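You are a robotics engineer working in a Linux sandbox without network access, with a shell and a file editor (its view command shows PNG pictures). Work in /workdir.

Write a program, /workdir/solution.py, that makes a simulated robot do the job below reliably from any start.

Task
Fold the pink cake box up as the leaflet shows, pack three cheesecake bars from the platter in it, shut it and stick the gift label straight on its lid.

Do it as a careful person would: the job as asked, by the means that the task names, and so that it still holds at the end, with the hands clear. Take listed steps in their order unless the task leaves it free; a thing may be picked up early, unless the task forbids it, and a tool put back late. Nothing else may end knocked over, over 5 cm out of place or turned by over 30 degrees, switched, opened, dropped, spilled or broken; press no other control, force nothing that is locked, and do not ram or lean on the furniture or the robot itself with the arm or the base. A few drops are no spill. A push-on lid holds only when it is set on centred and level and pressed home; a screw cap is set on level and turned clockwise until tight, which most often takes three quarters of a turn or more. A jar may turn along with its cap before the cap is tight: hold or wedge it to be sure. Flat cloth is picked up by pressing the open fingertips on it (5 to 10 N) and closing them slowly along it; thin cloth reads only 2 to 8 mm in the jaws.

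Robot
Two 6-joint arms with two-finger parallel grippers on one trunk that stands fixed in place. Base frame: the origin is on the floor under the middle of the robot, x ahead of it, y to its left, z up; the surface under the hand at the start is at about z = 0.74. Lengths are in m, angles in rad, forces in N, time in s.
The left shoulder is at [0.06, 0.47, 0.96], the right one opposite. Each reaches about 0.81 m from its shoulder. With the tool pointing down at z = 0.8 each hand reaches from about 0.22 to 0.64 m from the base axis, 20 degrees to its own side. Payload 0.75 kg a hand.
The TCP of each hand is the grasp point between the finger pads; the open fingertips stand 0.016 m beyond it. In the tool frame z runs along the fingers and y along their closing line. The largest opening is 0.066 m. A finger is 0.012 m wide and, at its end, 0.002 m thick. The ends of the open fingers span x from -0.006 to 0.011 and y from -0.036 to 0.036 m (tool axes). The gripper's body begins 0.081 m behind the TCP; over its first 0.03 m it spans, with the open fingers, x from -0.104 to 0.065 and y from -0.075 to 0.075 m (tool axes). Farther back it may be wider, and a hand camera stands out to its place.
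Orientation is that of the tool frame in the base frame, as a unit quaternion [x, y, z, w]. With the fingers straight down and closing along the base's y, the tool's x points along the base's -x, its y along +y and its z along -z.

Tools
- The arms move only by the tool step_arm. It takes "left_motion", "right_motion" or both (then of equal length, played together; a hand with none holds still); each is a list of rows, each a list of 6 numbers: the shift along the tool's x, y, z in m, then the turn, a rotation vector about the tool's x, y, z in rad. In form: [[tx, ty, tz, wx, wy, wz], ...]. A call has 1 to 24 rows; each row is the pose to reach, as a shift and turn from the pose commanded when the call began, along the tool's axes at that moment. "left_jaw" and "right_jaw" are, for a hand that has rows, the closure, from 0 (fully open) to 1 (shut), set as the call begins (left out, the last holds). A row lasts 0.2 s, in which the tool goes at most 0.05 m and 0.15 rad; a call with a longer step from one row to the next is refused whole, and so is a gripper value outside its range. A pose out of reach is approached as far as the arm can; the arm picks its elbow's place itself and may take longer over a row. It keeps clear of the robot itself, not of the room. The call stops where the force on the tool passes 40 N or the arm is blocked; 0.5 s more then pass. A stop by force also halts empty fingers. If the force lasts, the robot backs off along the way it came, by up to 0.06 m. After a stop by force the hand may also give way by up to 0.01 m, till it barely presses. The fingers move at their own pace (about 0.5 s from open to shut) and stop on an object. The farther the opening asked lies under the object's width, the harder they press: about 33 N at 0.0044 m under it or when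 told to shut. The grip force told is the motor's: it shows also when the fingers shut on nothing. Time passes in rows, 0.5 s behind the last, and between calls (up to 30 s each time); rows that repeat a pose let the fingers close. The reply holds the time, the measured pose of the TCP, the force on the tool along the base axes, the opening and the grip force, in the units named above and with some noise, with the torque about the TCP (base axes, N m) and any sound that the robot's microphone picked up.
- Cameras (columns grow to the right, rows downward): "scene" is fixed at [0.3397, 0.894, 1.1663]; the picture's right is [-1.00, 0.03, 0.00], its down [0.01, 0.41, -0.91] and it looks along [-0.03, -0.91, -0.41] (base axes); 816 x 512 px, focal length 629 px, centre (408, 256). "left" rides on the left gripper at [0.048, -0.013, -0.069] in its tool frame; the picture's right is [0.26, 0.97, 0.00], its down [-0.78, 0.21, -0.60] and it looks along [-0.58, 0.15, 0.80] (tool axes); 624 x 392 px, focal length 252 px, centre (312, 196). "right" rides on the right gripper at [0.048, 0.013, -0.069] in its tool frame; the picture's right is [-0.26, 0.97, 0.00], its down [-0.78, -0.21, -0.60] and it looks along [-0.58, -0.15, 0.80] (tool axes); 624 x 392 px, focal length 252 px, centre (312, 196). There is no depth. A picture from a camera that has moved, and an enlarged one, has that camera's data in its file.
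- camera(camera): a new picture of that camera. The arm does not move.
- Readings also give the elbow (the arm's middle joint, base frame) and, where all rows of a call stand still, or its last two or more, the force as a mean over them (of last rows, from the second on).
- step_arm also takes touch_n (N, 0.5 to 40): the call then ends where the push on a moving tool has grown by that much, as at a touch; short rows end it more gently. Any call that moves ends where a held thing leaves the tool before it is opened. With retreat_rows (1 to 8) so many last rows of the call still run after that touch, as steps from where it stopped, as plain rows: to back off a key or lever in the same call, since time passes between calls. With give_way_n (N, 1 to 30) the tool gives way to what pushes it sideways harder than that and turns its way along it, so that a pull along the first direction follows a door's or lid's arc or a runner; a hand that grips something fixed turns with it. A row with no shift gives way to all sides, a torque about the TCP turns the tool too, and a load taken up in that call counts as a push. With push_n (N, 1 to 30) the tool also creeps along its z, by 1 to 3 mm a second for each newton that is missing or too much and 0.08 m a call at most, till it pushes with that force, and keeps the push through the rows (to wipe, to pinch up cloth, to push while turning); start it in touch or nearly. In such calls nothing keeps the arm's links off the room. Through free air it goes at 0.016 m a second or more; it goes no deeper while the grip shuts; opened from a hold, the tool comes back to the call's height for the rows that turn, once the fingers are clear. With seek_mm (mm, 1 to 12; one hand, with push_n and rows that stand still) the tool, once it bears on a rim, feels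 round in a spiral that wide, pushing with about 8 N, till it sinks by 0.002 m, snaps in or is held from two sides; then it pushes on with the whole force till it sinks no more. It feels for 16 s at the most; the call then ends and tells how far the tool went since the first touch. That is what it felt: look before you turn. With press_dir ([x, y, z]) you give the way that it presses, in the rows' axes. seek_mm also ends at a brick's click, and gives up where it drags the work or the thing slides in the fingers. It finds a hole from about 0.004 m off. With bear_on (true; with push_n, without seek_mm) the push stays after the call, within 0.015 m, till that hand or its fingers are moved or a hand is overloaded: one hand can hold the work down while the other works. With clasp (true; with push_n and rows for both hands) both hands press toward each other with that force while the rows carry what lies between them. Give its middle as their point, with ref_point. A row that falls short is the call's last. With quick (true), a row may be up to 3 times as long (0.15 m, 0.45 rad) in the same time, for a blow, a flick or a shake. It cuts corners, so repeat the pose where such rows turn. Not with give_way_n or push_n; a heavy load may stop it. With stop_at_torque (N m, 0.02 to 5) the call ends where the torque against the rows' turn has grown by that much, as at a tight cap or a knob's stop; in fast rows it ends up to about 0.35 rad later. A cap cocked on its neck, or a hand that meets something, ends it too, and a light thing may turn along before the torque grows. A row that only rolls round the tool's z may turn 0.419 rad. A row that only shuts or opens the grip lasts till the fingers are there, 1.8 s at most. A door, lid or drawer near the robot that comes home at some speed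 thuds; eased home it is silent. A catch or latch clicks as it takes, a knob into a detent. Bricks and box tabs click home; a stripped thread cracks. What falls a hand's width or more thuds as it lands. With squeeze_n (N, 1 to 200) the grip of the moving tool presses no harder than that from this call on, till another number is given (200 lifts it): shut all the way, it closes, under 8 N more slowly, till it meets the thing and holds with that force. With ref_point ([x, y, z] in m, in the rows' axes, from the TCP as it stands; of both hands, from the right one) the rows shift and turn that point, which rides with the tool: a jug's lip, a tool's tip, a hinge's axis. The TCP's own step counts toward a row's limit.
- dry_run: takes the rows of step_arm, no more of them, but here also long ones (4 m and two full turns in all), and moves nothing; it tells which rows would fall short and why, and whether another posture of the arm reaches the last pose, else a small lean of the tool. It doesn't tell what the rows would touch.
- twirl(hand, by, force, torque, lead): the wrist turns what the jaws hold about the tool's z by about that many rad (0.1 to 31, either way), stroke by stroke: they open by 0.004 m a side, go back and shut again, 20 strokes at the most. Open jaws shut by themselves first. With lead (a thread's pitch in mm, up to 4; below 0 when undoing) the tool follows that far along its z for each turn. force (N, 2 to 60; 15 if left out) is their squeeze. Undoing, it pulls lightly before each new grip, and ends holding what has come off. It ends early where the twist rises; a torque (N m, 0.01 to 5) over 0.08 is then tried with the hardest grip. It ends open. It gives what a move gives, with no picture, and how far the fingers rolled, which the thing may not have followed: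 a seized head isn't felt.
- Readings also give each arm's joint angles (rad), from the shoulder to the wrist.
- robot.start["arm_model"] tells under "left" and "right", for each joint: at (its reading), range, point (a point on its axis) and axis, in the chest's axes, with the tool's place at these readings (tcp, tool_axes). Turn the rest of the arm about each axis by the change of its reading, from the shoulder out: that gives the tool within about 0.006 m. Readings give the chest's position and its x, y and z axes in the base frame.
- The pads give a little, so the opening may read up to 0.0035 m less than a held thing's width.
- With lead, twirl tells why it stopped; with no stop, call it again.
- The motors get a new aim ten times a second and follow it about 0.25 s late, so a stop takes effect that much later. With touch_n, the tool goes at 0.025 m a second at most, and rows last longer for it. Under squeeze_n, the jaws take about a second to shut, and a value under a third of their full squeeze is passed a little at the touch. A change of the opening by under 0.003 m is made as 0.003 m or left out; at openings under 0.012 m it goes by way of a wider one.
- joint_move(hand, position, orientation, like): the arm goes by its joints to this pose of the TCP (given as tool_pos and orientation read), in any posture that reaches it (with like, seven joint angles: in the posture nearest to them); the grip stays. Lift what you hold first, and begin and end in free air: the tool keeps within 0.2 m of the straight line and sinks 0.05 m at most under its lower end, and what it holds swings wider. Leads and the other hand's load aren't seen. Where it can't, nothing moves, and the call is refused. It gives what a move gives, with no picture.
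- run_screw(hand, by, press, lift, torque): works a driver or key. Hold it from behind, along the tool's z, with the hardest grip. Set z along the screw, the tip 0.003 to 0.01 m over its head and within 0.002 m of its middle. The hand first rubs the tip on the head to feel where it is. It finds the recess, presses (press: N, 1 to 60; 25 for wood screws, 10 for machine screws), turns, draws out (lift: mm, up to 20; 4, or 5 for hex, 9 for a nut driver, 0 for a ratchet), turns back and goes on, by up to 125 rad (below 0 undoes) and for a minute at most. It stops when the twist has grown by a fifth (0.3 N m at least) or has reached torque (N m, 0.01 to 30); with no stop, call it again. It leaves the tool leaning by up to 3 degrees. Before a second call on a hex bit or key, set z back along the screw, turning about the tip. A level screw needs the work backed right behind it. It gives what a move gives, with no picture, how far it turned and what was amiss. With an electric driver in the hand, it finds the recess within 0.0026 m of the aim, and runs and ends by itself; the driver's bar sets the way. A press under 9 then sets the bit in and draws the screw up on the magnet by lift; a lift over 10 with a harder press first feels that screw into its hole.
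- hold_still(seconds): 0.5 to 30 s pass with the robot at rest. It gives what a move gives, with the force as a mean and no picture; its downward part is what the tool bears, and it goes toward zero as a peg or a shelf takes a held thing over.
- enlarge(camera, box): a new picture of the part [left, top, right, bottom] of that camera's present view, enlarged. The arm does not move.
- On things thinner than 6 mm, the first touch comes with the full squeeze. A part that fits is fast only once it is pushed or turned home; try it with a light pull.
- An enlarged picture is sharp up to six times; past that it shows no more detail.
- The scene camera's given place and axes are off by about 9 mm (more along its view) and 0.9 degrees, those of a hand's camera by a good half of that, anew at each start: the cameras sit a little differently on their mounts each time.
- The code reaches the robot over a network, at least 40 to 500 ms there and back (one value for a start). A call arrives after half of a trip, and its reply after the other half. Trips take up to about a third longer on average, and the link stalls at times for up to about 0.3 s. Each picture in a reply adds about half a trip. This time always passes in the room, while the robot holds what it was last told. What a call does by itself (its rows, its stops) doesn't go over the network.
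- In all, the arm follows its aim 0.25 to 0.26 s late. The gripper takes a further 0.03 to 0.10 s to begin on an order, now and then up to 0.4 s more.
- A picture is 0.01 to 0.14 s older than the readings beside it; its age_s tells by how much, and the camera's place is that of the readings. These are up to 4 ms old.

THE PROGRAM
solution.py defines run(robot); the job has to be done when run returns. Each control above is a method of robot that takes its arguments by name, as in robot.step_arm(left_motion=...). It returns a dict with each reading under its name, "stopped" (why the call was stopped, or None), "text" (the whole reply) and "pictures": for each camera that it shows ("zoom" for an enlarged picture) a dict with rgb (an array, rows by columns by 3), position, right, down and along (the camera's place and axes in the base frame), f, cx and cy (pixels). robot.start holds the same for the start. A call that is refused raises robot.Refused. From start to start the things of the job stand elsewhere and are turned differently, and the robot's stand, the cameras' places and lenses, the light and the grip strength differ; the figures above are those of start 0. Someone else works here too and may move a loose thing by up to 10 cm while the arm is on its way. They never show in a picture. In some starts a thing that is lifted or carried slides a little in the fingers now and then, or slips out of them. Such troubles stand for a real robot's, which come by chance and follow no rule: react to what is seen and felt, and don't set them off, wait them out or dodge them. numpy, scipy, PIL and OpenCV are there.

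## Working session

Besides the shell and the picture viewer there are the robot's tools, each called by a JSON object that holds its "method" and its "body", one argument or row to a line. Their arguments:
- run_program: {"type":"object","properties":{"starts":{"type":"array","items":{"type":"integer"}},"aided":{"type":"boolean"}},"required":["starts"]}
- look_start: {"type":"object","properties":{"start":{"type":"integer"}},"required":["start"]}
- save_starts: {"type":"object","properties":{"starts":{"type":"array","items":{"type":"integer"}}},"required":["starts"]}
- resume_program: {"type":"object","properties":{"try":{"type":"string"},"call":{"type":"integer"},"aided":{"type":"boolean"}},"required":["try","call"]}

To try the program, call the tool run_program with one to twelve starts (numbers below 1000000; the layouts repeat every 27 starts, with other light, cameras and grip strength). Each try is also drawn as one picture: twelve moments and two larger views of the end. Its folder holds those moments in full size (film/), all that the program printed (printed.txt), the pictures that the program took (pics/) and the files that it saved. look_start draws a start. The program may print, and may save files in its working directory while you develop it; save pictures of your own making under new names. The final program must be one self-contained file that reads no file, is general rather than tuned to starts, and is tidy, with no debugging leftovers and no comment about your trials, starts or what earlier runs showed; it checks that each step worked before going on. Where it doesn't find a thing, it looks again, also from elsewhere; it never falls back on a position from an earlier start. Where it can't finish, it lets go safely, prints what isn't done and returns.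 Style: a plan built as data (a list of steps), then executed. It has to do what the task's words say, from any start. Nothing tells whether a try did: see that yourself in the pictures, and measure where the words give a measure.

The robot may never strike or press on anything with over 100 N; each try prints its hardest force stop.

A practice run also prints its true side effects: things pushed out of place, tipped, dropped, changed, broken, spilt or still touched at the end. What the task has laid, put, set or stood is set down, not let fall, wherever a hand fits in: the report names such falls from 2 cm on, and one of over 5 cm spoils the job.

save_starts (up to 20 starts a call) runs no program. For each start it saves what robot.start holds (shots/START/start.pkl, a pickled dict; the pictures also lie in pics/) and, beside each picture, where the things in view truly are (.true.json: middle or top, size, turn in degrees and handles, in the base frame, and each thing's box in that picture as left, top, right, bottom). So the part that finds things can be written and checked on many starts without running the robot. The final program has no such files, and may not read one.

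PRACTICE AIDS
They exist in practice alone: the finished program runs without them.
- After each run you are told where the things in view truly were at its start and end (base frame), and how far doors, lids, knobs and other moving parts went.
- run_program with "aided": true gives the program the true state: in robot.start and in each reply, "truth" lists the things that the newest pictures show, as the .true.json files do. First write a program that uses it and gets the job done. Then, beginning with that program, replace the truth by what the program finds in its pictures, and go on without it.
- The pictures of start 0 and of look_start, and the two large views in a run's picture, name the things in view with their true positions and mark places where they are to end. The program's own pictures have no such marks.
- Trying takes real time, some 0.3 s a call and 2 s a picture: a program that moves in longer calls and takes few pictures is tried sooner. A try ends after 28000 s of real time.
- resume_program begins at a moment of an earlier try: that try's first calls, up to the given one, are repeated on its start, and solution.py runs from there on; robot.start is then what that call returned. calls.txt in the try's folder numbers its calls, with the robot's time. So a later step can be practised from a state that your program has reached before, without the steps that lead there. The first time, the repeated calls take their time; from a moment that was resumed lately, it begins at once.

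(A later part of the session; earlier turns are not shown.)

{"method": "run_program", "body": {
  "starts": [27,28,29,30,31,33,36,37,39,40,35,38],
  "aided": true
}}

```text
start 27: the program ran to its end; ended at 1484 s after 874 calls; force stops 0; side effects: none; picture: runs/089_start27/film.png
truly, at the start (base frame, m): pink cake box middle [0.252, -0.017, 0.741], turned -99.0 degrees; cheesecake bar middle [0.346, 0.375, 0.758], turned 53.0 degrees; pink cake box inside top [0.255, -0.018, 0.743], turned -99.0 degrees; cheesecake bar middle [0.282, 0.42, 0.758], turned 57.0 degrees; cheesecake bar middle [0.41, 0.33, 0.758], turned 58.0 degrees; gift label middle [0.427, -0.271, 0.815], turned -99.0 degrees; pink cake box back wall middle [0.339, -0.031, 0.741], turned to -0.0 degrees (shut 90.0, open 0.0); pink cake box lid middle [0.424, -0.044, 0.741], turned to -0.0 degrees (shut 90.0, open 0.0); pink cake box right back ear middle [0.319, -0.144, 0.741], turned to 0.0 degrees (shut 90.0, open 0.0); pink cake box right lid wing middle [0.408, -0.148, 0.741], turned to 0.0 degrees (shut 90.0, open 0.0); pink cake box left back ear middle [0.355, 0.083, 0.741], turned to 0.0 degrees (shut 90.0, open 0.0); pink cake box left lid wing middle [0.44, 0.06, 0.741], turned to 0.0 degrees (shut 90.0, open 0.0); pink cake box right outer wall middle [0.232, -0.14, 0.741], turned to -0.0 degrees (shut 90.0, open 0.0); pink cake box tuck flap middle [0.506, -0.057, 0.741], turned to -0.0 degrees (shut 90.0, open 0.0); pink cake box left outer wall middle [0.271, 0.107, 0.741], turned to -0.0 degrees (shut 90.0, open 0.0); pink cake box right wall top middle [0.227, -0.175, 0.741], turned to 0.0 degrees (shut 90.0, open 0.0)
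truly, at the end (base frame, m): pink cake box middle [0.332, 0.004, 0.741], turned -89.0 degrees; cheesecake bar middle [0.346, 0.375, 0.758], turned 53.0 degrees; pink cake box inside top [0.336, 0.004, 0.743], turned -89.0 degrees; cheesecake bar middle [0.282, 0.42, 0.758], turned 57.0 degrees; cheesecake bar middle [0.41, 0.33, 0.758], turned 58.0 degrees; gift label middle [0.427, -0.271, 0.815], turned -99.0 degrees; pink cake box left lid wing middle [0.401, 0.11, 0.859], turned to 0.0 degrees (shut 90.0, open 0.0); pink cake box left wall top middle [0.329, 0.137, 0.794], turned to 37.0 degrees (shut 90.0, open 0.0); pink cake box left inner wall middle [0.33, 0.108, 0.809], turned to 69.2 degrees (shut 90.0, open 0.0); pink cake box right lid wing middle [0.405, -0.1, 0.859], turned to 0.0 degrees (shut 90.0, open 0.0); pink cake box right inner wall middle [0.336, -0.188, 0.754], turned to 21.8 degrees (shut 90.0, open 0.0); pink cake box left outer wall middle [0.33, 0.117, 0.766], turned to 51.2 degrees (shut 90.0, open 0.0); pink cake box left front ear middle [0.298, 0.094, 0.772], turned to 87.2 degrees (shut 90.0, open 0.0); pink cake box right wall top middle [0.335, -0.156, 0.742], turned to 0.6 degrees (shut 90.0, open 0.0); pink cake box left back ear middle [0.366, 0.097, 0.774], turned to 82.5 degrees (shut 90.0, open 0.0); platter middle [0.346, 0.375, 0.743], turned 55.0 degrees
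truly, parts that move: pink cake box back wall turns from 90 (shut) to 0 (open) degrees: -0 at the start, -0.4 to 145.9 on the way, 82.9 at the end; pink cake box lid turns from 90 (shut) to 0 (open) degrees: -0 at the start, -9.5 to 2 on the way, -0.1 at the end; pink cake box right back ear turns from 90 (shut) to 0 (open) degrees: 0 at the start, -22 to 136.1 on the way, 79.7 at the end; pink cake box right lid wing turns from 90 (shut) to 0 (open) degrees: 0 at the start, 0 to 0 on the way, 0 at the end; pink cake box left back ear turns from 90 (shut) to 0 (open) degrees: 0 at the start, -22.3 to 141 on the way, 82.5 at the end; pink cake box left lid wing turns from 90 (shut) to 0 (open) degrees: 0 at the start, 0 to 0 on the way, 0 at the end; pink cake box right outer wall turns from 90 (shut) to 0 (open) degrees: -0 at the start, -0.2 to 0.8 on the way, 0.5 at the end; pink cake box tuck flap turns from 90 (shut) to 0 (open) degrees: -0 at the start, -0 to -0 on the way, -0 at the end
FAILED 12 latch the left wall it did not work in 4 tries
END step 12 t=1484 real 1939 | F=88 B=83 LFE=87 LBE=82 LO=51 LT=37 LI=69 RFE=86 RBE=80 RI=22 | 0.332 0.004 -89 tilt 0

start 28: the program ran to its end; ended at 723 s after 386 calls; force stops 0; side effects: none; picture: runs/089_start28/film.png
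truly, at the start (base frame, m): pink cake box middle [0.31, 0.004, 0.741], turned -55.0 degrees; cheesecake bar middle [0.54, 0.376, 0.758], turned 85.0 degrees; pink cake box inside top [0.314, 0.006, 0.743], turned -55.0 degrees; cheesecake bar middle [0.462, 0.379, 0.758], turned 89.0 degrees; cheesecake bar middle [0.618, 0.372, 0.758], turned 90.0 degrees; gift label middle [0.458, -0.262, 0.815], turned -83.0 degrees; pink cake box right outer wall middle [0.381, -0.099, 0.741], turned to -0.0 degrees (shut 90.0, open 0.0); pink cake box right wall top middle [0.401, -0.128, 0.741], turned to 0.0 degrees (shut 90.0, open 0.0); pink cake box right front ear middle [0.304, -0.14, 0.741], turned to -0.0 degrees (shut 90.0, open 0.0); pink cake box right back ear middle [0.447, -0.042, 0.741], turned to 0.0 degrees (shut 90.0, open 0.0); pink cake box front wall middle [0.238, -0.046, 0.741], turned to 0.0 degrees (shut 90.0, open 0.0); pink cake box back wall middle [0.383, 0.054, 0.741], turned to -0.0 degrees (shut 90.0, open 0.0); pink cake box right inner wall middle [0.42, -0.156, 0.741], turned to 0.0 degrees (shut 90.0, open 0.0); pink cake box right lid wing middle [0.514, 0.017, 0.741], turned to 0.0 degrees (shut 90.0, open 0.0); pink cake box lid middle [0.454, 0.103, 0.741], turned to -0.0 degrees (shut 90.0, open 0.0); pink cake box left outer wall middle [0.239, 0.107, 0.741], turned to -0.0 degrees (shut 90.0, open 0.0)
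truly, at the end (base frame, m): pink cake box middle [0.299, 0.008, 0.742], turned -96.0 degrees; cheesecake bar middle [0.54, 0.376, 0.758], turned 85.0 degrees; pink cake box inside top [0.303, 0.007, 0.743], turned -96.0 degrees; cheesecake bar middle [0.462, 0.379, 0.758], turned 89.0 degrees; cheesecake bar middle [0.618, 0.372, 0.758], turned 90.0 degrees; gift label middle [0.458, -0.262, 0.815], turned -83.0 degrees; pink cake box right lid wing middle [0.36, -0.104, 0.859], turned to 0.2 degrees (shut 90.0, open 0.0); pink cake box left lid wing middle [0.381, 0.105, 0.859], turned to 0.1 degrees (shut 90.0, open 0.0); pink cake box right inner wall middle [0.28, -0.183, 0.753], turned to 21.8 degrees (shut 90.0, open 0.0); pink cake box left inner wall middle [0.319, 0.199, 0.753], turned to 21.7 degrees (shut 90.0, open 0.0); pink cake box right back ear middle [0.348, -0.113, 0.771], turned to -1.1 degrees (shut 90.0, open 0.0); pink cake box right wall top middle [0.283, -0.151, 0.742], turned to -0.6 degrees (shut 90.0, open 0.0); pink cake box left front ear middle [0.233, 0.13, 0.762], turned to 0.1 degrees (shut 90.0, open 0.0); pink cake box left wall top middle [0.316, 0.167, 0.742], turned to 0.3 degrees (shut 90.0, open 0.0); pink cake box tuck flap middle [0.38, -0.001, 0.941], turned to 0.0 degrees (shut 90.0, open 0.0); pink cake box left back ear middle [0.371, 0.116, 0.771], turned to 0.8 degrees (shut 90.0, open 0.0)
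truly, parts that move: pink cake box right outer wall turns from 90 (shut) to 0 (open) degrees: -0 at the start, -0.8 to 0.4 on the way, 0.1 at the end; pink cake box right wall top turns from 90 (shut) to 0 (open) degrees: 0 at the start, -0.9 to 1.1 on the way, -0.6 at the end; pink cake box right front ear turns from 90 (shut) to 0 (open) degrees: -0 at the start, -0 to 1.1 on the way, 1.1 at the end; pink cake box right back ear turns from 90 (shut) to 0 (open) degrees: 0 at the start, -13.6 to 0 on the way, -1.1 at the end; pink cake box front wall turns from 90 (shut) to 0 (open) degrees: 0 at the start, 0 to 78.1 on the way, 42.1 at the end; pink cake box back wall turns from 90 (shut) to 0 (open) degrees: -0 at the start, -0.3 to 142.7 on the way, 82.4 at the end; pink cake box right inner wall turns from 90 (shut) to 0 (open) degrees: 0 at the start, -0.1 to 47.2 on the way, 21.8 at the end; pink cake box right lid wing turns from 90 (shut) to 0 (open) degrees: 0 at the start, 0 to 0.3 on the way, 0.2 at the end
fold the left back ear: a move fell short: out of reach
fold the left back ear: a move fell short: out of reach
fold the left back ear: a move fell short: out of reach
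fold the left back ear: a move fell short: out of reach
FAILED 6 fold the left back ear it did not work in 4 tries
END step 6 t=723 real 958 | F=42 B=82 LI=22 RI=22 | 0.299 0.008 -96 tilt 0

start 29: the program ran to its end; ended at 2346 s after 1472 calls; force stops 0; side effects: none; picture: runs/089_start29/film.png
truly, at the start (base frame, m): pink cake box middle [0.498, 0.003, 0.741], turned 109.0 degrees; cheesecake bar middle [0.336, 0.481, 0.758], turned -50.0 degrees; pink cake box inside top [0.494, 0.002, 0.743], turned 109.0 degrees; cheesecake bar middle [0.278, 0.428, 0.758], turned -45.0 degrees; cheesecake bar middle [0.394, 0.533, 0.758], turned -46.0 degrees; gift label middle [0.426, -0.362, 0.815], turned -67.0 degrees; pink cake box lid middle [0.334, -0.055, 0.741], turned to -0.0 degrees (shut 90.0, open 0.0); pink cake box back wall middle [0.415, -0.026, 0.741], turned to -0.0 degrees (shut 90.0, open 0.0); pink cake box right lid wing middle [0.298, 0.044, 0.741], turned to 0.0 degrees (shut 90.0, open 0.0); pink cake box right back ear middle [0.378, 0.083, 0.741], turned to 0.0 degrees (shut 90.0, open 0.0); pink cake box tuck flap middle [0.256, -0.082, 0.741], turned to -0.0 degrees (shut 90.0, open 0.0); pink cake box left lid wing middle [0.368, -0.154, 0.741], turned to 0.0 degrees (shut 90.0, open 0.0); pink cake box left back ear middle [0.455, -0.134, 0.741], turned to 0.0 degrees (shut 90.0, open 0.0); pink cake box right outer wall middle [0.457, 0.121, 0.741], turned to -0.0 degrees (shut 90.0, open 0.0); platter middle [0.336, 0.481, 0.743], turned -48.0 degrees; pink cake box right wall top middle [0.445, 0.154, 0.741], turned to 0.0 degrees (shut 90.0, open 0.0)
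truly, at the end (base frame, m): gift label middle [0.401, 0.004, 0.804], turned -92.0 degrees; pink cake box left wall top middle [0.412, 0.113, 0.805], turned to 86.2 degrees (shut 90.0, open 0.0); pink cake box left outer wall middle [0.412, 0.116, 0.773], turned to 89.6 degrees (shut 90.0, open 0.0); pink cake box right wall top middle [0.404, -0.067, 0.804], turned to 91.5 degrees (shut 90.0, open 0.0); pink cake box left lid wing middle [0.413, 0.105, 0.779], turned to 89.1 degrees (shut 90.0, open 0.0); pink cake box left inner wall middle [0.412, 0.109, 0.774], turned to 93.1 degrees (shut 90.0, open 0.0); label feeder middle [0.461, -0.347, 0.777], turned -67.0 degrees; pink cake box right outer wall middle [0.404, -0.071, 0.773], turned to 89.6 degrees (shut 90.0, open 0.0); pink cake box right lid wing middle [0.406, -0.06, 0.779], turned to 89.0 degrees (shut 90.0, open 0.0); pink cake box right inner wall middle [0.405, -0.064, 0.773], turned to 87.8 degrees (shut 90.0, open 0.0); pink cake box front wall middle [0.351, 0.025, 0.773], turned to 89.4 degrees (shut 90.0, open 0.0); pink cake box lid middle [0.409, 0.023, 0.802], turned to 91.4 degrees (shut 90.0, open 0.0); platter middle [0.336, 0.481, 0.743], turned -48.0 degrees
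truly, parts that move: pink cake box lid turns from 90 (shut) to 0 (open) degrees: -0 at the start, -16.4 to 91.5 on the way, 91.4 at the end; pink cake box back wall turns from 90 (shut) to 0 (open) degrees: -0 at the start, -0.4 to 147 on the way, 91 at the end; pink cake box right lid wing turns from 90 (shut) to 0 (open) degrees: 0 at the start, 0 to 159.8 on the way, 89 at the end; pink cake box right back ear turns from 90 (shut) to 0 (open) degrees: 0 at the start, -25.1 to 139.6 on the way, 89.5 at the end; pink cake box tuck flap turns from 90 (shut) to 0 (open) degrees: -0 at the start, -0.4 to 133.5 on the way, 88.2 at the end; pink cake box left lid wing turns from 90 (shut) to 0 (open) degrees: 0 at the start, 0 to 158.8 on the way, 89.1 at the end; pink cake box left back ear turns from 90 (shut) to 0 (open) degrees: 0 at the start, -25.4 to 142.8 on the way, 89.5 at the end; pink cake box right outer wall turns from 90 (shut) to 0 (open) degrees: -0 at the start, -0.1 to 90.4 on the way, 89.6 at the end
latch the right wall: the right hand has no proper hold: its jaws read 16.3 mm
latch the right wall: the right hand has no proper hold: its jaws read 15.7 mm
latch the right wall: the right hand has no proper hold: its jaws read 16.3 mm
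stick the label on: the label is not in sight
stick the label on: the label is not in sight
stick the label on: the label is not in sight
FAILED 24 stick the label on it did not work in 4 tries
END step 24 t=2346 real 3338 | F=89 B=91 lid=91 T=88 LFE=90 LBE=90 LW=89 LO=90 LT=86 LI=93 RFE=90 RBE=90 RW=89 RO=90 RT=92 RI=88 | 0.340 0.008 -89 tilt 0

start 30: the program ran to its end; ended at 1596 s after 853 calls; force stops 0; side effects: none; picture: runs/089_start30/film.png
truly, at the start (base frame, m): pink cake box middle [0.36, -0.051, 0.741], turned -117.0 degrees; cheesecake bar middle [0.347, 0.299, 0.758], turned 162.0 degrees; pink cake box inside top [0.363, -0.052, 0.743], turned -117.0 degrees; cheesecake bar middle [0.4, 0.446, 0.758], turned 163.0 degrees; cheesecake bar middle [0.373, 0.372, 0.758], turned 158.0 degrees; gift label middle [0.426, -0.352, 0.815], turned -114.0 degrees; platter middle [0.373, 0.372, 0.743], turned 160.0 degrees; pink cake box left inner wall middle [0.448, 0.122, 0.741], turned to 0.0 degrees (shut 90.0, open 0.0); pink cake box left wall top middle [0.433, 0.092, 0.741], turned to 0.0 degrees (shut 90.0, open 0.0); pink cake box left front ear middle [0.335, 0.091, 0.741], turned to -0.0 degrees (shut 90.0, open 0.0); pink cake box front wall middle [0.282, -0.011, 0.741], turned to 0.0 degrees (shut 90.0, open 0.0); pink cake box left outer wall middle [0.417, 0.061, 0.741], turned to -0.0 degrees (shut 90.0, open 0.0); pink cake box right front ear middle [0.23, -0.113, 0.741], turned to -0.0 degrees (shut 90.0, open 0.0); pink cake box right outer wall middle [0.303, -0.162, 0.741], turned to -0.0 degrees (shut 90.0, open 0.0); pink cake box right wall top middle [0.287, -0.193, 0.741], turned to 0.0 degrees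 (shut 90.0, open 0.0); pink cake box back wall middle [0.438, -0.091, 0.741], turned to -0.0 degrees (shut 90.0, open 0.0)
truly, at the end (base frame, m): pink cake box middle [0.337, -0.027, 0.741], turned -88.0 degrees; cheesecake bar middle [0.347, 0.299, 0.758], turned 162.0 degrees; pink cake box inside top [0.341, -0.027, 0.743], turned -88.0 degrees; cheesecake bar middle [0.4, 0.446, 0.758], turned 163.0 degrees; cheesecake bar middle [0.373, 0.372, 0.758], turned 158.0 degrees; gift label middle [0.426, -0.352, 0.815], turned -114.0 degrees; pink cake box right lid wing middle [0.409, -0.129, 0.859], turned to 0.0 degrees (shut 90.0, open 0.0); pink cake box right inner wall middle [0.345, -0.218, 0.755], turned to 22.4 degrees (shut 90.0, open 0.0); pink cake box left lid wing middle [0.4, 0.081, 0.859], turned to 0.1 degrees (shut 90.0, open 0.0); pink cake box left wall top middle [0.331, 0.105, 0.794], turned to 40.7 degrees (shut 90.0, open 0.0); pink cake box right front ear middle [0.308, -0.12, 0.773], turned to 87.3 degrees (shut 90.0, open 0.0); pink cake box left inner wall middle [0.332, 0.076, 0.808], turned to 68.0 degrees (shut 90.0, open 0.0); pink cake box right wall top middle [0.344, -0.187, 0.742], turned to 0.5 degrees (shut 90.0, open 0.0); pink cake box right back ear middle [0.375, -0.119, 0.774], turned to 82.8 degrees (shut 90.0, open 0.0); pink cake box tuck flap middle [0.413, -0.024, 0.941], turned to -0.0 degrees (shut 90.0, open 0.0); pink cake box right outer wall middle [0.342, -0.152, 0.742], turned to 0.6 degrees (shut 90.0, open 0.0)
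truly, parts that move: pink cake box left inner wall turns from 90 (shut) to 0 (open) degrees: 0 at the start, 0 to 113.8 on the way, 68 at the end; pink cake box left wall top turns from 90 (shut) to 0 (open) degrees: 0 at the start, -3 to 74.4 on the way, 40.7 at the end; pink cake box left front ear turns from 90 (shut) to 0 (open) degrees: -0 at the start, -15.3 to 146.6 on the way, 86.9 at the end; pink cake box front wall turns from 90 (shut) to 0 (open) degrees: 0 at the start, 0 to 149.6 on the way, 87.1 at the end; pink cake box left outer wall turns from 90 (shut) to 0 (open) degrees: -0 at the start, -0.1 to 90.3 on the way, 51.7 at the end; pink cake box right front ear turns from 90 (shut) to 0 (open) degrees: -0 at the start, -32.7 to 148 on the way, 87.3 at the end; pink cake box right outer wall turns from 90 (shut) to 0 (open) degrees: -0 at the start, -0.3 to 1.2 on the way, 0.6 at the end; pink cake box right wall top turns from 90 (shut) to 0 (open) degrees: 0 at the start, -2 to 3.8 on the way, 0.5 at the end
FAILED 12 latch the left wall it did not work in 4 tries
END step 12 t=1596 real 2158 | F=87 B=85 LFE=87 LBE=84 LO=52 LT=41 LI=68 RFE=87 RBE=83 RI=22 | 0.337 -0.027 -88 tilt 0

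start 31: the program ran to its end; ended at 2459 s after 1253 calls; force stops 0; side effects: none; picture: runs/089_start31/film.png
truly, at the start (base frame, m): pink cake box middle [0.392, 0.091, 0.741], turned 64.0 degrees; cheesecake bar middle [0.376, 0.536, 0.758], turned 158.0 degrees; pink cake box inside top [0.389, 0.092, 0.743], turned 64.0 degrees; cheesecake bar middle [0.343, 0.466, 0.758], turned 153.0 degrees; cheesecake bar middle [0.31, 0.395, 0.758], turned 157.0 degrees; gift label middle [0.481, -0.27, 0.815], turned -87.0 degrees; pink cake box left back ear middle [0.264, 0.025, 0.741], turned to 0.0 degrees (shut 90.0, open 0.0); pink cake box left outer wall middle [0.338, -0.022, 0.741], turned to -0.0 degrees (shut 90.0, open 0.0); pink cake box left wall top middle [0.323, -0.053, 0.741], turned to 0.0 degrees (shut 90.0, open 0.0); pink cake box left inner wall middle [0.308, -0.084, 0.741], turned to 0.0 degrees (shut 90.0, open 0.0); pink cake box left lid wing middle [0.189, 0.072, 0.741], turned to 0.0 degrees (shut 90.0, open 0.0); pink cake box back wall middle [0.313, 0.129, 0.741], turned to -0.0 degrees (shut 90.0, open 0.0); pink cake box left front ear middle [0.421, -0.051, 0.741], turned to -0.0 degrees (shut 90.0, open 0.0); pink cake box lid middle [0.235, 0.166, 0.741], turned to -0.0 degrees (shut 90.0, open 0.0); pink cake box front wall middle [0.471, 0.053, 0.741], turned to 0.0 degrees (shut 90.0, open 0.0); pink cake box right lid wing middle [0.281, 0.261, 0.741], turned to 0.0 degrees (shut 90.0, open 0.0)
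truly, at the end (base frame, m): pink cake box middle [0.349, -0.001, 0.741], turned -89.0 degrees; cheesecake bar middle [0.344, 0.015, 0.755], turned 1.0 degrees; cheesecake bar middle [0.359, -0.065, 0.755], turned 1.0 degrees; cheesecake bar middle [0.348, -0.025, 0.755], turned 1.0 degrees; gift label middle [0.481, -0.27, 0.815], turned -87.0 degrees; pink cake box left lid wing middle [0.348, 0.082, 0.826], turned to 88.0 degrees (shut 90.0, open 0.0); pink cake box right lid wing middle [0.35, -0.084, 0.826], turned to 88.5 degrees (shut 90.0, open 0.0); pink cake box left wall top middle [0.348, 0.089, 0.805], turned to 85.0 degrees (shut 90.0, open 0.0); pink cake box right wall top middle [0.351, -0.091, 0.805], turned to 84.2 degrees (shut 90.0, open 0.0); pink cake box left outer wall middle [0.348, 0.092, 0.773], turned to 89.6 degrees (shut 90.0, open 0.0); pink cake box right outer wall middle [0.351, -0.095, 0.773], turned to 89.6 degrees (shut 90.0, open 0.0); pink cake box left inner wall middle [0.348, 0.085, 0.774], turned to 94.4 degrees (shut 90.0, open 0.0); pink cake box right inner wall middle [0.351, -0.088, 0.774], turned to 95.1 degrees (shut 90.0, open 0.0); pink cake box tuck flap middle [0.304, -0.002, 0.863], turned to 83.2 degrees (shut 90.0, open 0.0); pink cake box lid middle [0.365, -0.001, 0.843], turned to 45.3 degrees (shut 90.0, open 0.0); label feeder middle [0.519, -0.268, 0.777], turned -87.0 degrees
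truly, parts that move: pink cake box left back ear turns from 90 (shut) to 0 (open) degrees: 0 at the start, -29.4 to 141 on the way, 89.5 at the end; pink cake box left outer wall turns from 90 (shut) to 0 (open) degrees: -0 at the start, -0.1 to 90.4 on the way, 89.6 at the end; pink cake box left wall top turns from 90 (shut) to 0 (open) degrees: 0 at the start, -2.9 to 87.3 on the way, 85 at the end; pink cake box left inner wall turns from 90 (shut) to 0 (open) degrees: 0 at the start, -0.1 to 110.3 on the way, 94.4 at the end; pink cake box left lid wing turns from 90 (shut) to 0 (open) degrees: 0 at the start, -1.5 to 160.1 on the way, 88 at the end; pink cake box back wall turns from 90 (shut) to 0 (open) degrees: -0 at the start, -0.4 to 148.7 on the way, 90.8 at the end; pink cake box left front ear turns from 90 (shut) to 0 (open) degrees: -0 at the start, -13.1 to 145.7 on the way, 89.5 at the end; pink cake box lid turns from 90 (shut) to 0 (open) degrees: -0 at the start, -6.5 to 74.4 on the way, 45.3 at the end
FAILED 23 shut the lid it did not work in 4 tries
END step 23 t=2459 real 3145 | F=90 B=91 lid=45 T=83 LFE=90 LBE=90 LW=88 LO=90 LT=85 LI=94 RFE=90 RBE=90 RW=88 RO=90 RT=84 RI=95 | 0.349 -0.001 -89 tilt 0

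start 33: the program ran to its end; ended at 1785 s after 1135 calls; force stops 0; side effects: none; picture: runs/089_start33/film.png
truly, at the start (base frame, m): pink cake box middle [0.353, 0.017, 0.741], turned -44.0 degrees; cheesecake bar middle [0.64, 0.398, 0.758], turned -65.0 degrees; pink cake box inside top [0.356, 0.02, 0.743], turned -44.0 degrees; cheesecake bar middle [0.568, 0.367, 0.758], turned -69.0 degrees; cheesecake bar middle [0.496, 0.337, 0.758], turned -64.0 degrees; gift label middle [0.418, -0.374, 0.815], turned -85.0 degrees; pink cake box left lid wing middle [0.399, 0.216, 0.741], turned to 0.0 degrees (shut 90.0, open 0.0); pink cake box left back ear middle [0.331, 0.159, 0.741], turned to 0.0 degrees (shut 90.0, open 0.0); pink cake box front wall middle [0.292, -0.046, 0.741], turned to 0.0 degrees (shut 90.0, open 0.0); pink cake box right front ear middle [0.376, -0.125, 0.741], turned to -0.0 degrees (shut 90.0, open 0.0); pink cake box left wall top middle [0.238, 0.128, 0.741], turned to 0.0 degrees (shut 90.0, open 0.0); pink cake box left outer wall middle [0.263, 0.104, 0.741], turned to -0.0 degrees (shut 90.0, open 0.0); pink cake box lid middle [0.474, 0.142, 0.741], turned to -0.0 degrees (shut 90.0, open 0.0); pink cake box left inner wall middle [0.213, 0.152, 0.741], turned to 0.0 degrees (shut 90.0, open 0.0); pink cake box left front ear middle [0.21, 0.034, 0.741], turned to -0.0 degrees (shut 90.0, open 0.0); pink cake box back wall middle [0.414, 0.08, 0.741], turned to -0.0 degrees (shut 90.0, open 0.0)
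truly, at the end (base frame, m): gift label middle [0.4, 0.003, 0.804], turned -88.0 degrees; pink cake box left wall top middle [0.41, 0.113, 0.805], turned to 84.5 degrees (shut 90.0, open 0.0); pink cake box left outer wall middle [0.41, 0.116, 0.773], turned to 89.6 degrees (shut 90.0, open 0.0); pink cake box left lid wing middle [0.411, 0.105, 0.779], turned to 89.1 degrees (shut 90.0, open 0.0); pink cake box left inner wall middle [0.41, 0.109, 0.774], turned to 94.8 degrees (shut 90.0, open 0.0); pink cake box right wall top middle [0.406, -0.067, 0.804], turned to 93.6 degrees (shut 90.0, open 0.0); label feeder middle [0.456, -0.37, 0.777], turned -85.0 degrees; pink cake box right outer wall middle [0.405, -0.071, 0.773], turned to 89.6 degrees (shut 90.0, open 0.0); pink cake box right lid wing middle [0.407, -0.06, 0.779], turned to 89.0 degrees (shut 90.0, open 0.0); pink cake box right inner wall middle [0.406, -0.063, 0.773], turned to 85.8 degrees (shut 90.0, open 0.0); pink cake box lid middle [0.408, 0.023, 0.802], turned to 91.2 degrees (shut 90.0, open 0.0); pink cake box front wall middle [0.351, 0.024, 0.773], turned to 89.2 degrees (shut 90.0, open 0.0); platter middle [0.568, 0.367, 0.743], turned -67.0 degrees
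truly, parts that move: pink cake box left lid wing turns from 90 (shut) to 0 (open) degrees: 0 at the start, -1.3 to 155.9 on the way, 89.1 at the end; pink cake box left back ear turns from 90 (shut) to 0 (open) degrees: 0 at the start, -31.2 to 141.4 on the way, 89.5 at the end; pink cake box front wall turns from 90 (shut) to 0 (open) degrees: 0 at the start, 0 to 152.3 on the way, 89.2 at the end; pink cake box right front ear turns from 90 (shut) to 0 (open) degrees: -0 at the start, -43 to 147.9 on the way, 89.5 at the end; pink cake box left wall top turns from 90 (shut) to 0 (open) degrees: 0 at the start, -4 to 87 on the way, 84.5 at the end; pink cake box left outer wall turns from 90 (shut) to 0 (open) degrees: -0 at the start, -0.1 to 90.4 on the way, 89.6 at the end; pink cake box lid turns from 90 (shut) to 0 (open) degrees: -0 at the start, -10.7 to 91.5 on the way, 91.2 at the end; pink cake box left inner wall turns from 90 (shut) to 0 (open) degrees: 0 at the start, 0 to 109.8 on the way, 94.8 at the end
END step 25 t=1785 real 2583 | F=89 B=91 lid=91 T=88 LFE=90 LBE=90 LW=89 LO=90 LT=84 LI=95 RFE=90 RBE=90 RW=89 RO=90 RT=94 RI=86 | 0.330 -0.002 -92 tilt 0

start 36: the program ran to its end; ended at 1972 s after 1185 calls; force stops 0; side effects: none; picture: runs/089_start36/film.png
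truly, at the start (base frame, m): pink cake box middle [0.336, 0.188, 0.741], turned -120.0 degrees; cheesecake bar middle [0.443, 0.608, 0.758], turned 154.0 degrees; pink cake box inside top [0.339, 0.186, 0.743], turned -120.0 degrees; cheesecake bar middle [0.368, 0.471, 0.758], turned 153.0 degrees; cheesecake bar middle [0.406, 0.54, 0.758], turned 149.0 degrees; gift label middle [0.431, -0.289, 0.815], turned -83.0 degrees; pink cake box right inner wall middle [0.238, 0.02, 0.741], turned to 0.0 degrees (shut 90.0, open 0.0); pink cake box right wall top middle [0.255, 0.05, 0.741], turned to 0.0 degrees (shut 90.0, open 0.0); pink cake box left front ear middle [0.319, 0.331, 0.741], turned to -0.0 degrees (shut 90.0, open 0.0); pink cake box right back ear middle [0.352, 0.045, 0.741], turned to 0.0 degrees (shut 90.0, open 0.0); pink cake box right outer wall middle [0.273, 0.08, 0.741], turned to -0.0 degrees (shut 90.0, open 0.0); pink cake box left outer wall middle [0.399, 0.295, 0.741], turned to -0.0 degrees (shut 90.0, open 0.0); pink cake box left wall top middle [0.417, 0.326, 0.741], turned to 0.0 degrees (shut 90.0, open 0.0); pink cake box front wall middle [0.26, 0.232, 0.741], turned to 0.0 degrees (shut 90.0, open 0.0); pink cake box right lid wing middle [0.433, 0.008, 0.741], turned to 0.0 degrees (shut 90.0, open 0.0); pink cake box left inner wall middle [0.434, 0.355, 0.741], turned to 0.0 degrees (shut 90.0, open 0.0)
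truly, at the end (base frame, m): gift label middle [0.408, 0.004, 0.804], turned -87.0 degrees; pink cake box left wall top middle [0.411, 0.113, 0.805], turned to 87.8 degrees (shut 90.0, open 0.0); label feeder middle [0.468, -0.284, 0.777], turned -83.0 degrees; pink cake box left outer wall middle [0.411, 0.117, 0.773], turned to 89.6 degrees (shut 90.0, open 0.0); pink cake box left lid wing middle [0.412, 0.106, 0.779], turned to 89.0 degrees (shut 90.0, open 0.0); pink cake box left inner wall middle [0.411, 0.11, 0.774], turned to 91.5 degrees (shut 90.0, open 0.0); pink cake box right wall top middle [0.417, -0.067, 0.805], turned to 86.5 degrees (shut 90.0, open 0.0); pink cake box right outer wall middle [0.417, -0.07, 0.773], turned to 89.6 degrees (shut 90.0, open 0.0); pink cake box right inner wall middle [0.417, -0.063, 0.774], turned to 92.9 degrees (shut 90.0, open 0.0); pink cake box lid middle [0.414, 0.023, 0.802], turned to 91.3 degrees (shut 90.0, open 0.0); pink cake box front wall middle [0.357, 0.021, 0.773], turned to 89.3 degrees (shut 90.0, open 0.0); platter middle [0.406, 0.54, 0.743], turned 151.0 degrees
truly, parts that move: pink cake box right inner wall turns from 90 (shut) to 0 (open) degrees: 0 at the start, 0 to 108.6 on the way, 92.9 at the end; pink cake box right wall top turns from 90 (shut) to 0 (open) degrees: 0 at the start, -3.4 to 87.3 on the way, 86.5 at the end; pink cake box left front ear turns from 90 (shut) to 0 (open) degrees: -0 at the start, -17.2 to 147.5 on the way, 89.5 at the end; pink cake box right back ear turns from 90 (shut) to 0 (open) degrees: 0 at the start, -28.6 to 136.5 on the way, 89.5 at the end; pink cake box right outer wall turns from 90 (shut) to 0 (open) degrees: -0 at the start, -0.2 to 89.9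 on the way, 89.6 at the end; pink cake box left outer wall turns from 90 (shut) to 0 (open) degrees: -0 at the start, -0.2 to 90.2 on the way, 89.6 at the end; pink cake box left wall top turns from 90 (shut) to 0 (open) degrees: 0 at the start, -3.4 to 88.2 on the way, 87.8 at the end; pink cake box front wall turns from 90 (shut) to 0 (open) degrees: 0 at the start, 0 to 150.6 on the way, 89.3 at the end
stick the label on: the label is not in sight
END step 25 t=1972 real 2783 | F=89 B=91 lid=91 T=88 LFE=90 LBE=90 LW=89 LO=90 LT=88 LI=92 RFE=90 RBE=90 RW=89 RO=90 RT=86 RI=93 | 0.346 0.014 -91 tilt 0

start 37: the program ran to its end; ended at 2396 s after 1439 calls; force stops 0; side effects: none; picture: runs/089_start37/film.png
truly, at the start (base frame, m): pink cake box middle [0.451, -0.049, 0.741], turned 138.0 degrees; cheesecake bar middle [0.457, 0.436, 0.758], turned 138.0 degrees; pink cake box inside top [0.448, -0.052, 0.743], turned 138.0 degrees; cheesecake bar middle [0.347, 0.326, 0.758], turned 137.0 degrees; cheesecake bar middle [0.402, 0.381, 0.758], turned 133.0 degrees; gift label middle [0.288, -0.389, 0.815], turned -75.0 degrees; platter middle [0.402, 0.381, 0.743], turned 135.0 degrees; pink cake box right inner wall middle [0.306, 0.081, 0.741], turned to 0.0 degrees (shut 90.0, open 0.0); pink cake box right front ear middle [0.423, 0.092, 0.741], turned to -0.0 degrees (shut 90.0, open 0.0); pink cake box right wall top middle [0.332, 0.058, 0.741], turned to 0.0 degrees (shut 90.0, open 0.0); pink cake box right back ear middle [0.307, -0.037, 0.741], turned to 0.0 degrees (shut 90.0, open 0.0); pink cake box right lid wing middle [0.255, -0.109, 0.741], turned to 0.0 degrees (shut 90.0, open 0.0); pink cake box right outer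 wall middle [0.358, 0.035, 0.741], turned to -0.0 degrees (shut 90.0, open 0.0); pink cake box back wall middle [0.392, -0.115, 0.741], turned to -0.0 degrees (shut 90.0, open 0.0); pink cake box lid middle [0.334, -0.179, 0.741], turned to -0.0 degrees (shut 90.0, open 0.0); pink cake box tuck flap middle [0.279, -0.24, 0.741], turned to -0.0 degrees (shut 90.0, open 0.0)
truly, at the end (base frame, m): gift label middle [0.396, 0.004, 0.804], turned -89.0 degrees; label feeder middle [0.325, -0.379, 0.777], turned -76.0 degrees; pink cake box left wall top middle [0.408, 0.113, 0.805], turned to 86.6 degrees (shut 90.0, open 0.0); pink cake box right wall top middle [0.403, -0.068, 0.805], turned to 87.7 degrees (shut 90.0, open 0.0); pink cake box left outer wall middle [0.409, 0.116, 0.773], turned to 89.6 degrees (shut 90.0, open 0.0); pink cake box left lid wing middle [0.409, 0.105, 0.779], turned to 89.1 degrees (shut 90.0, open 0.0); pink cake box left inner wall middle [0.408, 0.109, 0.774], turned to 92.7 degrees (shut 90.0, open 0.0); platter middle [0.402, 0.381, 0.743], turned 135.0 degrees; pink cake box right outer wall middle [0.403, -0.071, 0.773], turned to 89.6 degrees (shut 90.0, open 0.0); pink cake box right lid wing middle [0.404, -0.06, 0.779], turned to 89.1 degrees (shut 90.0, open 0.0); pink cake box right inner wall middle [0.403, -0.064, 0.774], turned to 91.6 degrees (shut 90.0, open 0.0); pink cake box lid middle [0.406, 0.023, 0.802], turned to 91.3 degrees (shut 90.0, open 0.0); pink cake box front wall middle [0.349, 0.024, 0.773], turned to 89.3 degrees (shut 90.0, open 0.0)
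truly, parts that move: pink cake box right inner wall turns from 90 (shut) to 0 (open) degrees: 0 at the start, -0.1 to 106.3 on the way, 91.6 at the end; pink cake box right front ear turns from 90 (shut) to 0 (open) degrees: -0 at the start, -39.3 to 142.7 on the way, 89.5 at the end; pink cake box right wall top turns from 90 (shut) to 0 (open) degrees: 0 at the start, -3.1 to 88.6 on the way, 87.7 at the end; pink cake box right back ear turns from 90 (shut) to 0 (open) degrees: 0 at the start, -25.2 to 139.9 on the way, 89.5 at the end; pink cake box right lid wing turns from 90 (shut) to 0 (open) degrees: 0 at the start, 0 to 172 on the way, 89.1 at the end; pink cake box right outer wall turns from 90 (shut) to 0 (open) degrees: -0 at the start, -0.2 to 90.4 on the way, 89.6 at the end; pink cake box back wall turns from 90 (shut) to 0 (open) degrees: -0 at the start, -0.6 to 147.1 on the way, 91.1 at the end; pink cake box lid turns from 90 (shut) to 0 (open) degrees: -0 at the start, -12.4 to 91.5 on the way, 91.3 at the end
END step 25 t=2396 real 3198 | F=89 B=91 lid=91 T=88 LFE=90 LBE=90 LW=89 LO=90 LT=87 LI=93 RFE=90 RBE=90 RW=89 RO=90 RT=88 RI=92 | 0.354 -0.015 -91 tilt 0

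start 39: the program ran to its end; ended at 1927 s after 1244 calls; force stops 0; side effects: none; picture: runs/089_start39/film.png
truly, at the start (base frame, m): pink cake box middle [0.359, 0.03, 0.741], turned -119.0 degrees; cheesecake bar middle [0.355, 0.311, 0.758], turned 13.0 degrees; pink cake box inside top [0.362, 0.028, 0.743], turned -119.0 degrees; cheesecake bar middle [0.341, 0.388, 0.758], turned 8.0 degrees; cheesecake bar middle [0.327, 0.465, 0.758], turned 12.0 degrees; gift label middle [0.554, -0.308, 0.815], turned -93.0 degrees; pink cake box right outer wall middle [0.299, -0.08, 0.741], turned to -0.0 degrees (shut 90.0, open 0.0); pink cake box right back ear middle [0.38, -0.113, 0.741], turned to 0.0 degrees (shut 90.0, open 0.0); pink cake box right wall top middle [0.282, -0.111, 0.741], turned to 0.0 degrees (shut 90.0, open 0.0); pink cake box back wall middle [0.436, -0.013, 0.741], turned to -0.0 degrees (shut 90.0, open 0.0); pink cake box right inner wall middle [0.265, -0.141, 0.741], turned to 0.0 degrees (shut 90.0, open 0.0); pink cake box right front ear middle [0.228, -0.03, 0.741], turned to -0.0 degrees (shut 90.0, open 0.0); pink cake box right lid wing middle [0.461, -0.147, 0.741], turned to 0.0 degrees (shut 90.0, open 0.0); pink cake box front wall middle [0.282, 0.072, 0.741], turned to 0.0 degrees (shut 90.0, open 0.0); platter middle [0.341, 0.388, 0.743], turned 10.0 degrees; pink cake box lid middle [0.512, -0.054, 0.741], turned to -0.0 degrees (shut 90.0, open 0.0)
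truly, at the end (base frame, m): gift label middle [0.408, 0.005, 0.804], turned -92.0 degrees; pink cake box left wall top middle [0.415, 0.115, 0.805], turned to 83.7 degrees (shut 90.0, open 0.0); platter middle [0.341, 0.388, 0.743], turned 10.0 degrees; pink cake box left outer wall middle [0.416, 0.119, 0.773], turned to 89.6 degrees (shut 90.0, open 0.0); pink cake box right wall top middle [0.409, -0.065, 0.804], turned to 93.6 degrees (shut 90.0, open 0.0); pink cake box left lid wing middle [0.416, 0.108, 0.779], turned to 89.1 degrees (shut 90.0, open 0.0); pink cake box left inner wall middle [0.415, 0.112, 0.774], turned to 95.6 degrees (shut 90.0, open 0.0); pink cake box right outer wall middle [0.409, -0.068, 0.773], turned to 89.6 degrees (shut 90.0, open 0.0); pink cake box right lid wing middle [0.41, -0.057, 0.779], turned to 89.0 degrees (shut 90.0, open 0.0); pink cake box right inner wall middle [0.409, -0.061, 0.773], turned to 85.8 degrees (shut 90.0, open 0.0); pink cake box lid middle [0.412, 0.025, 0.802], turned to 91.3 degrees (shut 90.0, open 0.0); pink cake box front wall middle [0.355, 0.027, 0.773], turned to 89.3 degrees (shut 90.0, open 0.0); pink cake box back wall middle [0.468, 0.023, 0.773], turned to 91.1 degrees (shut 90.0, open 0.0); label feeder middle [0.591, -0.311, 0.777], turned -94.0 degrees
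truly, parts that move: pink cake box right outer wall turns from 90 (shut) to 0 (open) degrees: -0 at the start, -0.2 to 90.2 on the way, 89.6 at the end; pink cake box right back ear turns from 90 (shut) to 0 (open) degrees: 0 at the start, -29 to 138.5 on the way, 89.5 at the end; pink cake box right wall top turns from 90 (shut) to 0 (open) degrees: 0 at the start, -3.5 to 94.9 on the way, 93.6 at the end; pink cake box back wall turns from 90 (shut) to 0 (open) degrees: -0 at the start, -1.2 to 148.7 on the way, 91.1 at the end; pink cake box right inner wall turns from 90 (shut) to 0 (open) degrees: 0 at the start, 0 to 110.9 on the way, 85.8 at the end; pink cake box right front ear turns from 90 (shut) to 0 (open) degrees: -0 at the start, -28.6 to 147.5 on the way, 89.5 at the end; pink cake box right lid wing turns from 90 (shut) to 0 (open) degrees: 0 at the start, -1.2 to 158.3 on the way, 89 at the end; pink cake box front wall turns from 90 (shut) to 0 (open) degrees: 0 at the start, 0 to 148.7 on the way, 89.3 at the end
END step 25 t=1927 real 2650 | F=89 B=91 lid=91 T=88 LFE=90 LBE=90 LW=89 LO=90 LT=84 LI=96 RFE=90 RBE=90 RW=89 RO=90 RT=94 RI=86 | 0.342 -0.023 -89 tilt 0

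start 40: the program ran to its end; ended at 2166 s after 1299 calls; force stops 0; side effects: none; picture: runs/089_start40/film.png
truly, at the start (base frame, m): pink cake box middle [0.28, 0.074, 0.741], turned -80.0 degrees; cheesecake bar middle [0.352, 0.317, 0.758], turned -47.0 degrees; pink cake box inside top [0.284, 0.075, 0.743], turned -80.0 degrees; cheesecake bar middle [0.412, 0.368, 0.758], turned -52.0 degrees; cheesecake bar middle [0.471, 0.418, 0.758], turned -48.0 degrees; gift label middle [0.454, -0.274, 0.815], turned -124.0 degrees; pink cake box right back ear middle [0.386, -0.024, 0.741], turned to 0.0 degrees (shut 90.0, open 0.0); platter middle [0.412, 0.368, 0.743], turned -50.0 degrees; pink cake box right outer wall middle [0.302, -0.049, 0.741], turned to -0.0 degrees (shut 90.0, open 0.0); pink cake box back wall middle [0.367, 0.09, 0.741], turned to -0.0 degrees (shut 90.0, open 0.0); pink cake box right wall top middle [0.308, -0.083, 0.741], turned to 0.0 degrees (shut 90.0, open 0.0); pink cake box right lid wing middle [0.471, 0.001, 0.741], turned to 0.0 degrees (shut 90.0, open 0.0); pink cake box right inner wall middle [0.315, -0.117, 0.741], turned to 0.0 degrees (shut 90.0, open 0.0); pink cake box left inner wall middle [0.246, 0.265, 0.741], turned to 0.0 degrees (shut 90.0, open 0.0); pink cake box left back ear middle [0.345, 0.203, 0.741], turned to 0.0 degrees (shut 90.0, open 0.0); pink cake box left wall top middle [0.252, 0.232, 0.741], turned to 0.0 degrees (shut 90.0, open 0.0)
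truly, at the end (base frame, m): gift label middle [0.406, -0.006, 0.804], turned -90.0 degrees; pink cake box left wall top middle [0.411, 0.105, 0.805], turned to 86.8 degrees (shut 90.0, open 0.0); pink cake box left outer wall middle [0.411, 0.109, 0.773], turned to 89.6 degrees (shut 90.0, open 0.0); pink cake box right wall top middle [0.408, -0.075, 0.805], turned to 84.8 degrees (shut 90.0, open 0.0); pink cake box left lid wing middle [0.412, 0.097, 0.779], turned to 89.1 degrees (shut 90.0, open 0.0); pink cake box left inner wall middle [0.411, 0.101, 0.774], turned to 92.6 degrees (shut 90.0, open 0.0); label feeder middle [0.486, -0.296, 0.777], turned -124.0 degrees; platter middle [0.416, 0.372, 0.743], turned -49.0 degrees; pink cake box right outer wall middle [0.408, -0.078, 0.773], turned to 89.6 degrees (shut 90.0, open 0.0); pink cake box right lid wing middle [0.409, -0.067, 0.779], turned to 89.1 degrees (shut 90.0, open 0.0); pink cake box right inner wall middle [0.408, -0.071, 0.774], turned to 94.5 degrees (shut 90.0, open 0.0); pink cake box lid middle [0.41, 0.015, 0.802], turned to 91.2 degrees (shut 90.0, open 0.0); pink cake box front wall middle [0.353, 0.016, 0.773], turned to 89.2 degrees (shut 90.0, open 0.0); pink cake box tuck flap middle [0.356, 0.016, 0.772], turned to 88.4 degrees (shut 90.0, open 0.0); pink cake box back wall middle [0.465, 0.014, 0.773], turned to 91.1 degrees (shut 90.0, open 0.0)
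truly, parts that move: pink cake box right back ear turns from 90 (shut) to 0 (open) degrees: 0 at the start, -29.4 to 138.6 on the way, 89.5 at the end; pink cake box right outer wall turns from 90 (shut) to 0 (open) degrees: -0 at the start, -0.1 to 90.3 on the way, 89.6 at the end; pink cake box back wall turns from 90 (shut) to 0 (open) degrees: -0 at the start, -0.6 to 148.8 on the way, 91.1 at the end; pink cake box right wall top turns from 90 (shut) to 0 (open) degrees: 0 at the start, -2.7 to 85.8 on the way, 84.8 at the end; pink cake box right lid wing turns from 90 (shut) to 0 (open) degrees: 0 at the start, 0 to 159.5 on the way, 89.1 at the end; pink cake box right inner wall turns from 90 (shut) to 0 (open) degrees: 0 at the start, -0.1 to 108.7 on the way, 94.5 at the end; pink cake box left inner wall turns from 90 (shut) to 0 (open) degrees: 0 at the start, 0 to 111.1 on the way, 92.6 at the end; pink cake box left back ear turns from 90 (shut) to 0 (open) degrees: 0 at the start, -29.6 to 142 on the way, 89.5 at the end
END step 25 t=2166 real 2908 | F=89 B=91 lid=91 T=88 LFE=90 LBE=90 LW=89 LO=90 LT=87 LI=93 RFE=90 RBE=90 RW=89 RO=90 RT=85 RI=94 | 0.348 -0.008 -95 tilt 0

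start 35: the program ran to its end; ended at 1254 s after 777 calls; force stops 0; side effects: none; picture: runs/089_start35/film.png
truly, at the start (base frame, m): pink cake box middle [0.379, -0.01, 0.741], turned -59.0 degrees; cheesecake bar middle [0.658, 0.396, 0.758], turned 117.0 degrees; pink cake box inside top [0.382, -0.008, 0.743], turned -59.0 degrees; cheesecake bar middle [0.516, 0.331, 0.758], turned 116.0 degrees; cheesecake bar middle [0.587, 0.364, 0.758], turned 112.0 degrees; gift label middle [0.535, -0.344, 0.815], turned -87.0 degrees; pink cake box front wall middle [0.304, -0.056, 0.741], turned to 0.0 degrees (shut 90.0, open 0.0); pink cake box right front ear middle [0.365, -0.153, 0.741], turned to -0.0 degrees (shut 90.0, open 0.0); pink cake box right outer wall middle [0.444, -0.117, 0.741], turned to -0.0 degrees (shut 90.0, open 0.0); pink cake box right wall top middle [0.462, -0.147, 0.741], turned to 0.0 degrees (shut 90.0, open 0.0); pink cake box back wall middle [0.454, 0.036, 0.741], turned to -0.0 degrees (shut 90.0, open 0.0); pink cake box left front ear middle [0.245, 0.043, 0.741], turned to -0.0 degrees (shut 90.0, open 0.0); pink cake box right back ear middle [0.513, -0.063, 0.741], turned to 0.0 degrees (shut 90.0, open 0.0); pink cake box left outer wall middle [0.314, 0.097, 0.741], turned to -0.0 degrees (shut 90.0, open 0.0); pink cake box right inner wall middle [0.48, -0.176, 0.741], turned to 0.0 degrees (shut 90.0, open 0.0); pink cake box left back ear middle [0.393, 0.133, 0.741], turned to 0.0 degrees (shut 90.0, open 0.0)
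truly, at the end (base frame, m): pink cake box middle [0.336, 0.001, 0.741], turned -90.0 degrees; cheesecake bar middle [0.658, 0.396, 0.758], turned 117.0 degrees; pink cake box inside top [0.34, 0.001, 0.743], turned -90.0 degrees; cheesecake bar middle [0.516, 0.331, 0.758], turned 116.0 degrees; cheesecake bar middle [0.587, 0.364, 0.758], turned 112.0 degrees; pink cake box right lid wing middle [0.408, -0.104, 0.859], turned to 0.0 degrees (shut 90.0, open 0.0); pink cake box left lid wing middle [0.408, 0.106, 0.859], turned to 0.0 degrees (shut 90.0, open 0.0); pink cake box left wall top middle [0.336, 0.133, 0.794], turned to 40.9 degrees (shut 90.0, open 0.0); pink cake box left inner wall middle [0.336, 0.104, 0.808], turned to 68.7 degrees (shut 90.0, open 0.0); pink cake box right inner wall middle [0.336, -0.191, 0.754], turned to 22.0 degrees (shut 90.0, open 0.0); pink cake box right wall top middle [0.336, -0.159, 0.742], turned to 0.7 degrees (shut 90.0, open 0.0); pink cake box left outer wall middle [0.336, 0.114, 0.766], turned to 51.5 degrees (shut 90.0, open 0.0); pink cake box right front ear middle [0.302, -0.091, 0.774], turned to 86.3 degrees (shut 90.0, open 0.0); pink cake box left front ear middle [0.302, 0.092, 0.774], turned to 87.6 degrees (shut 90.0, open 0.0); pink cake box right back ear middle [0.372, -0.092, 0.775], turned to 82.5 degrees (shut 90.0, open 0.0); pink cake box left back ear middle [0.371, 0.094, 0.775], turned to 83.5 degrees (shut 90.0, open 0.0)
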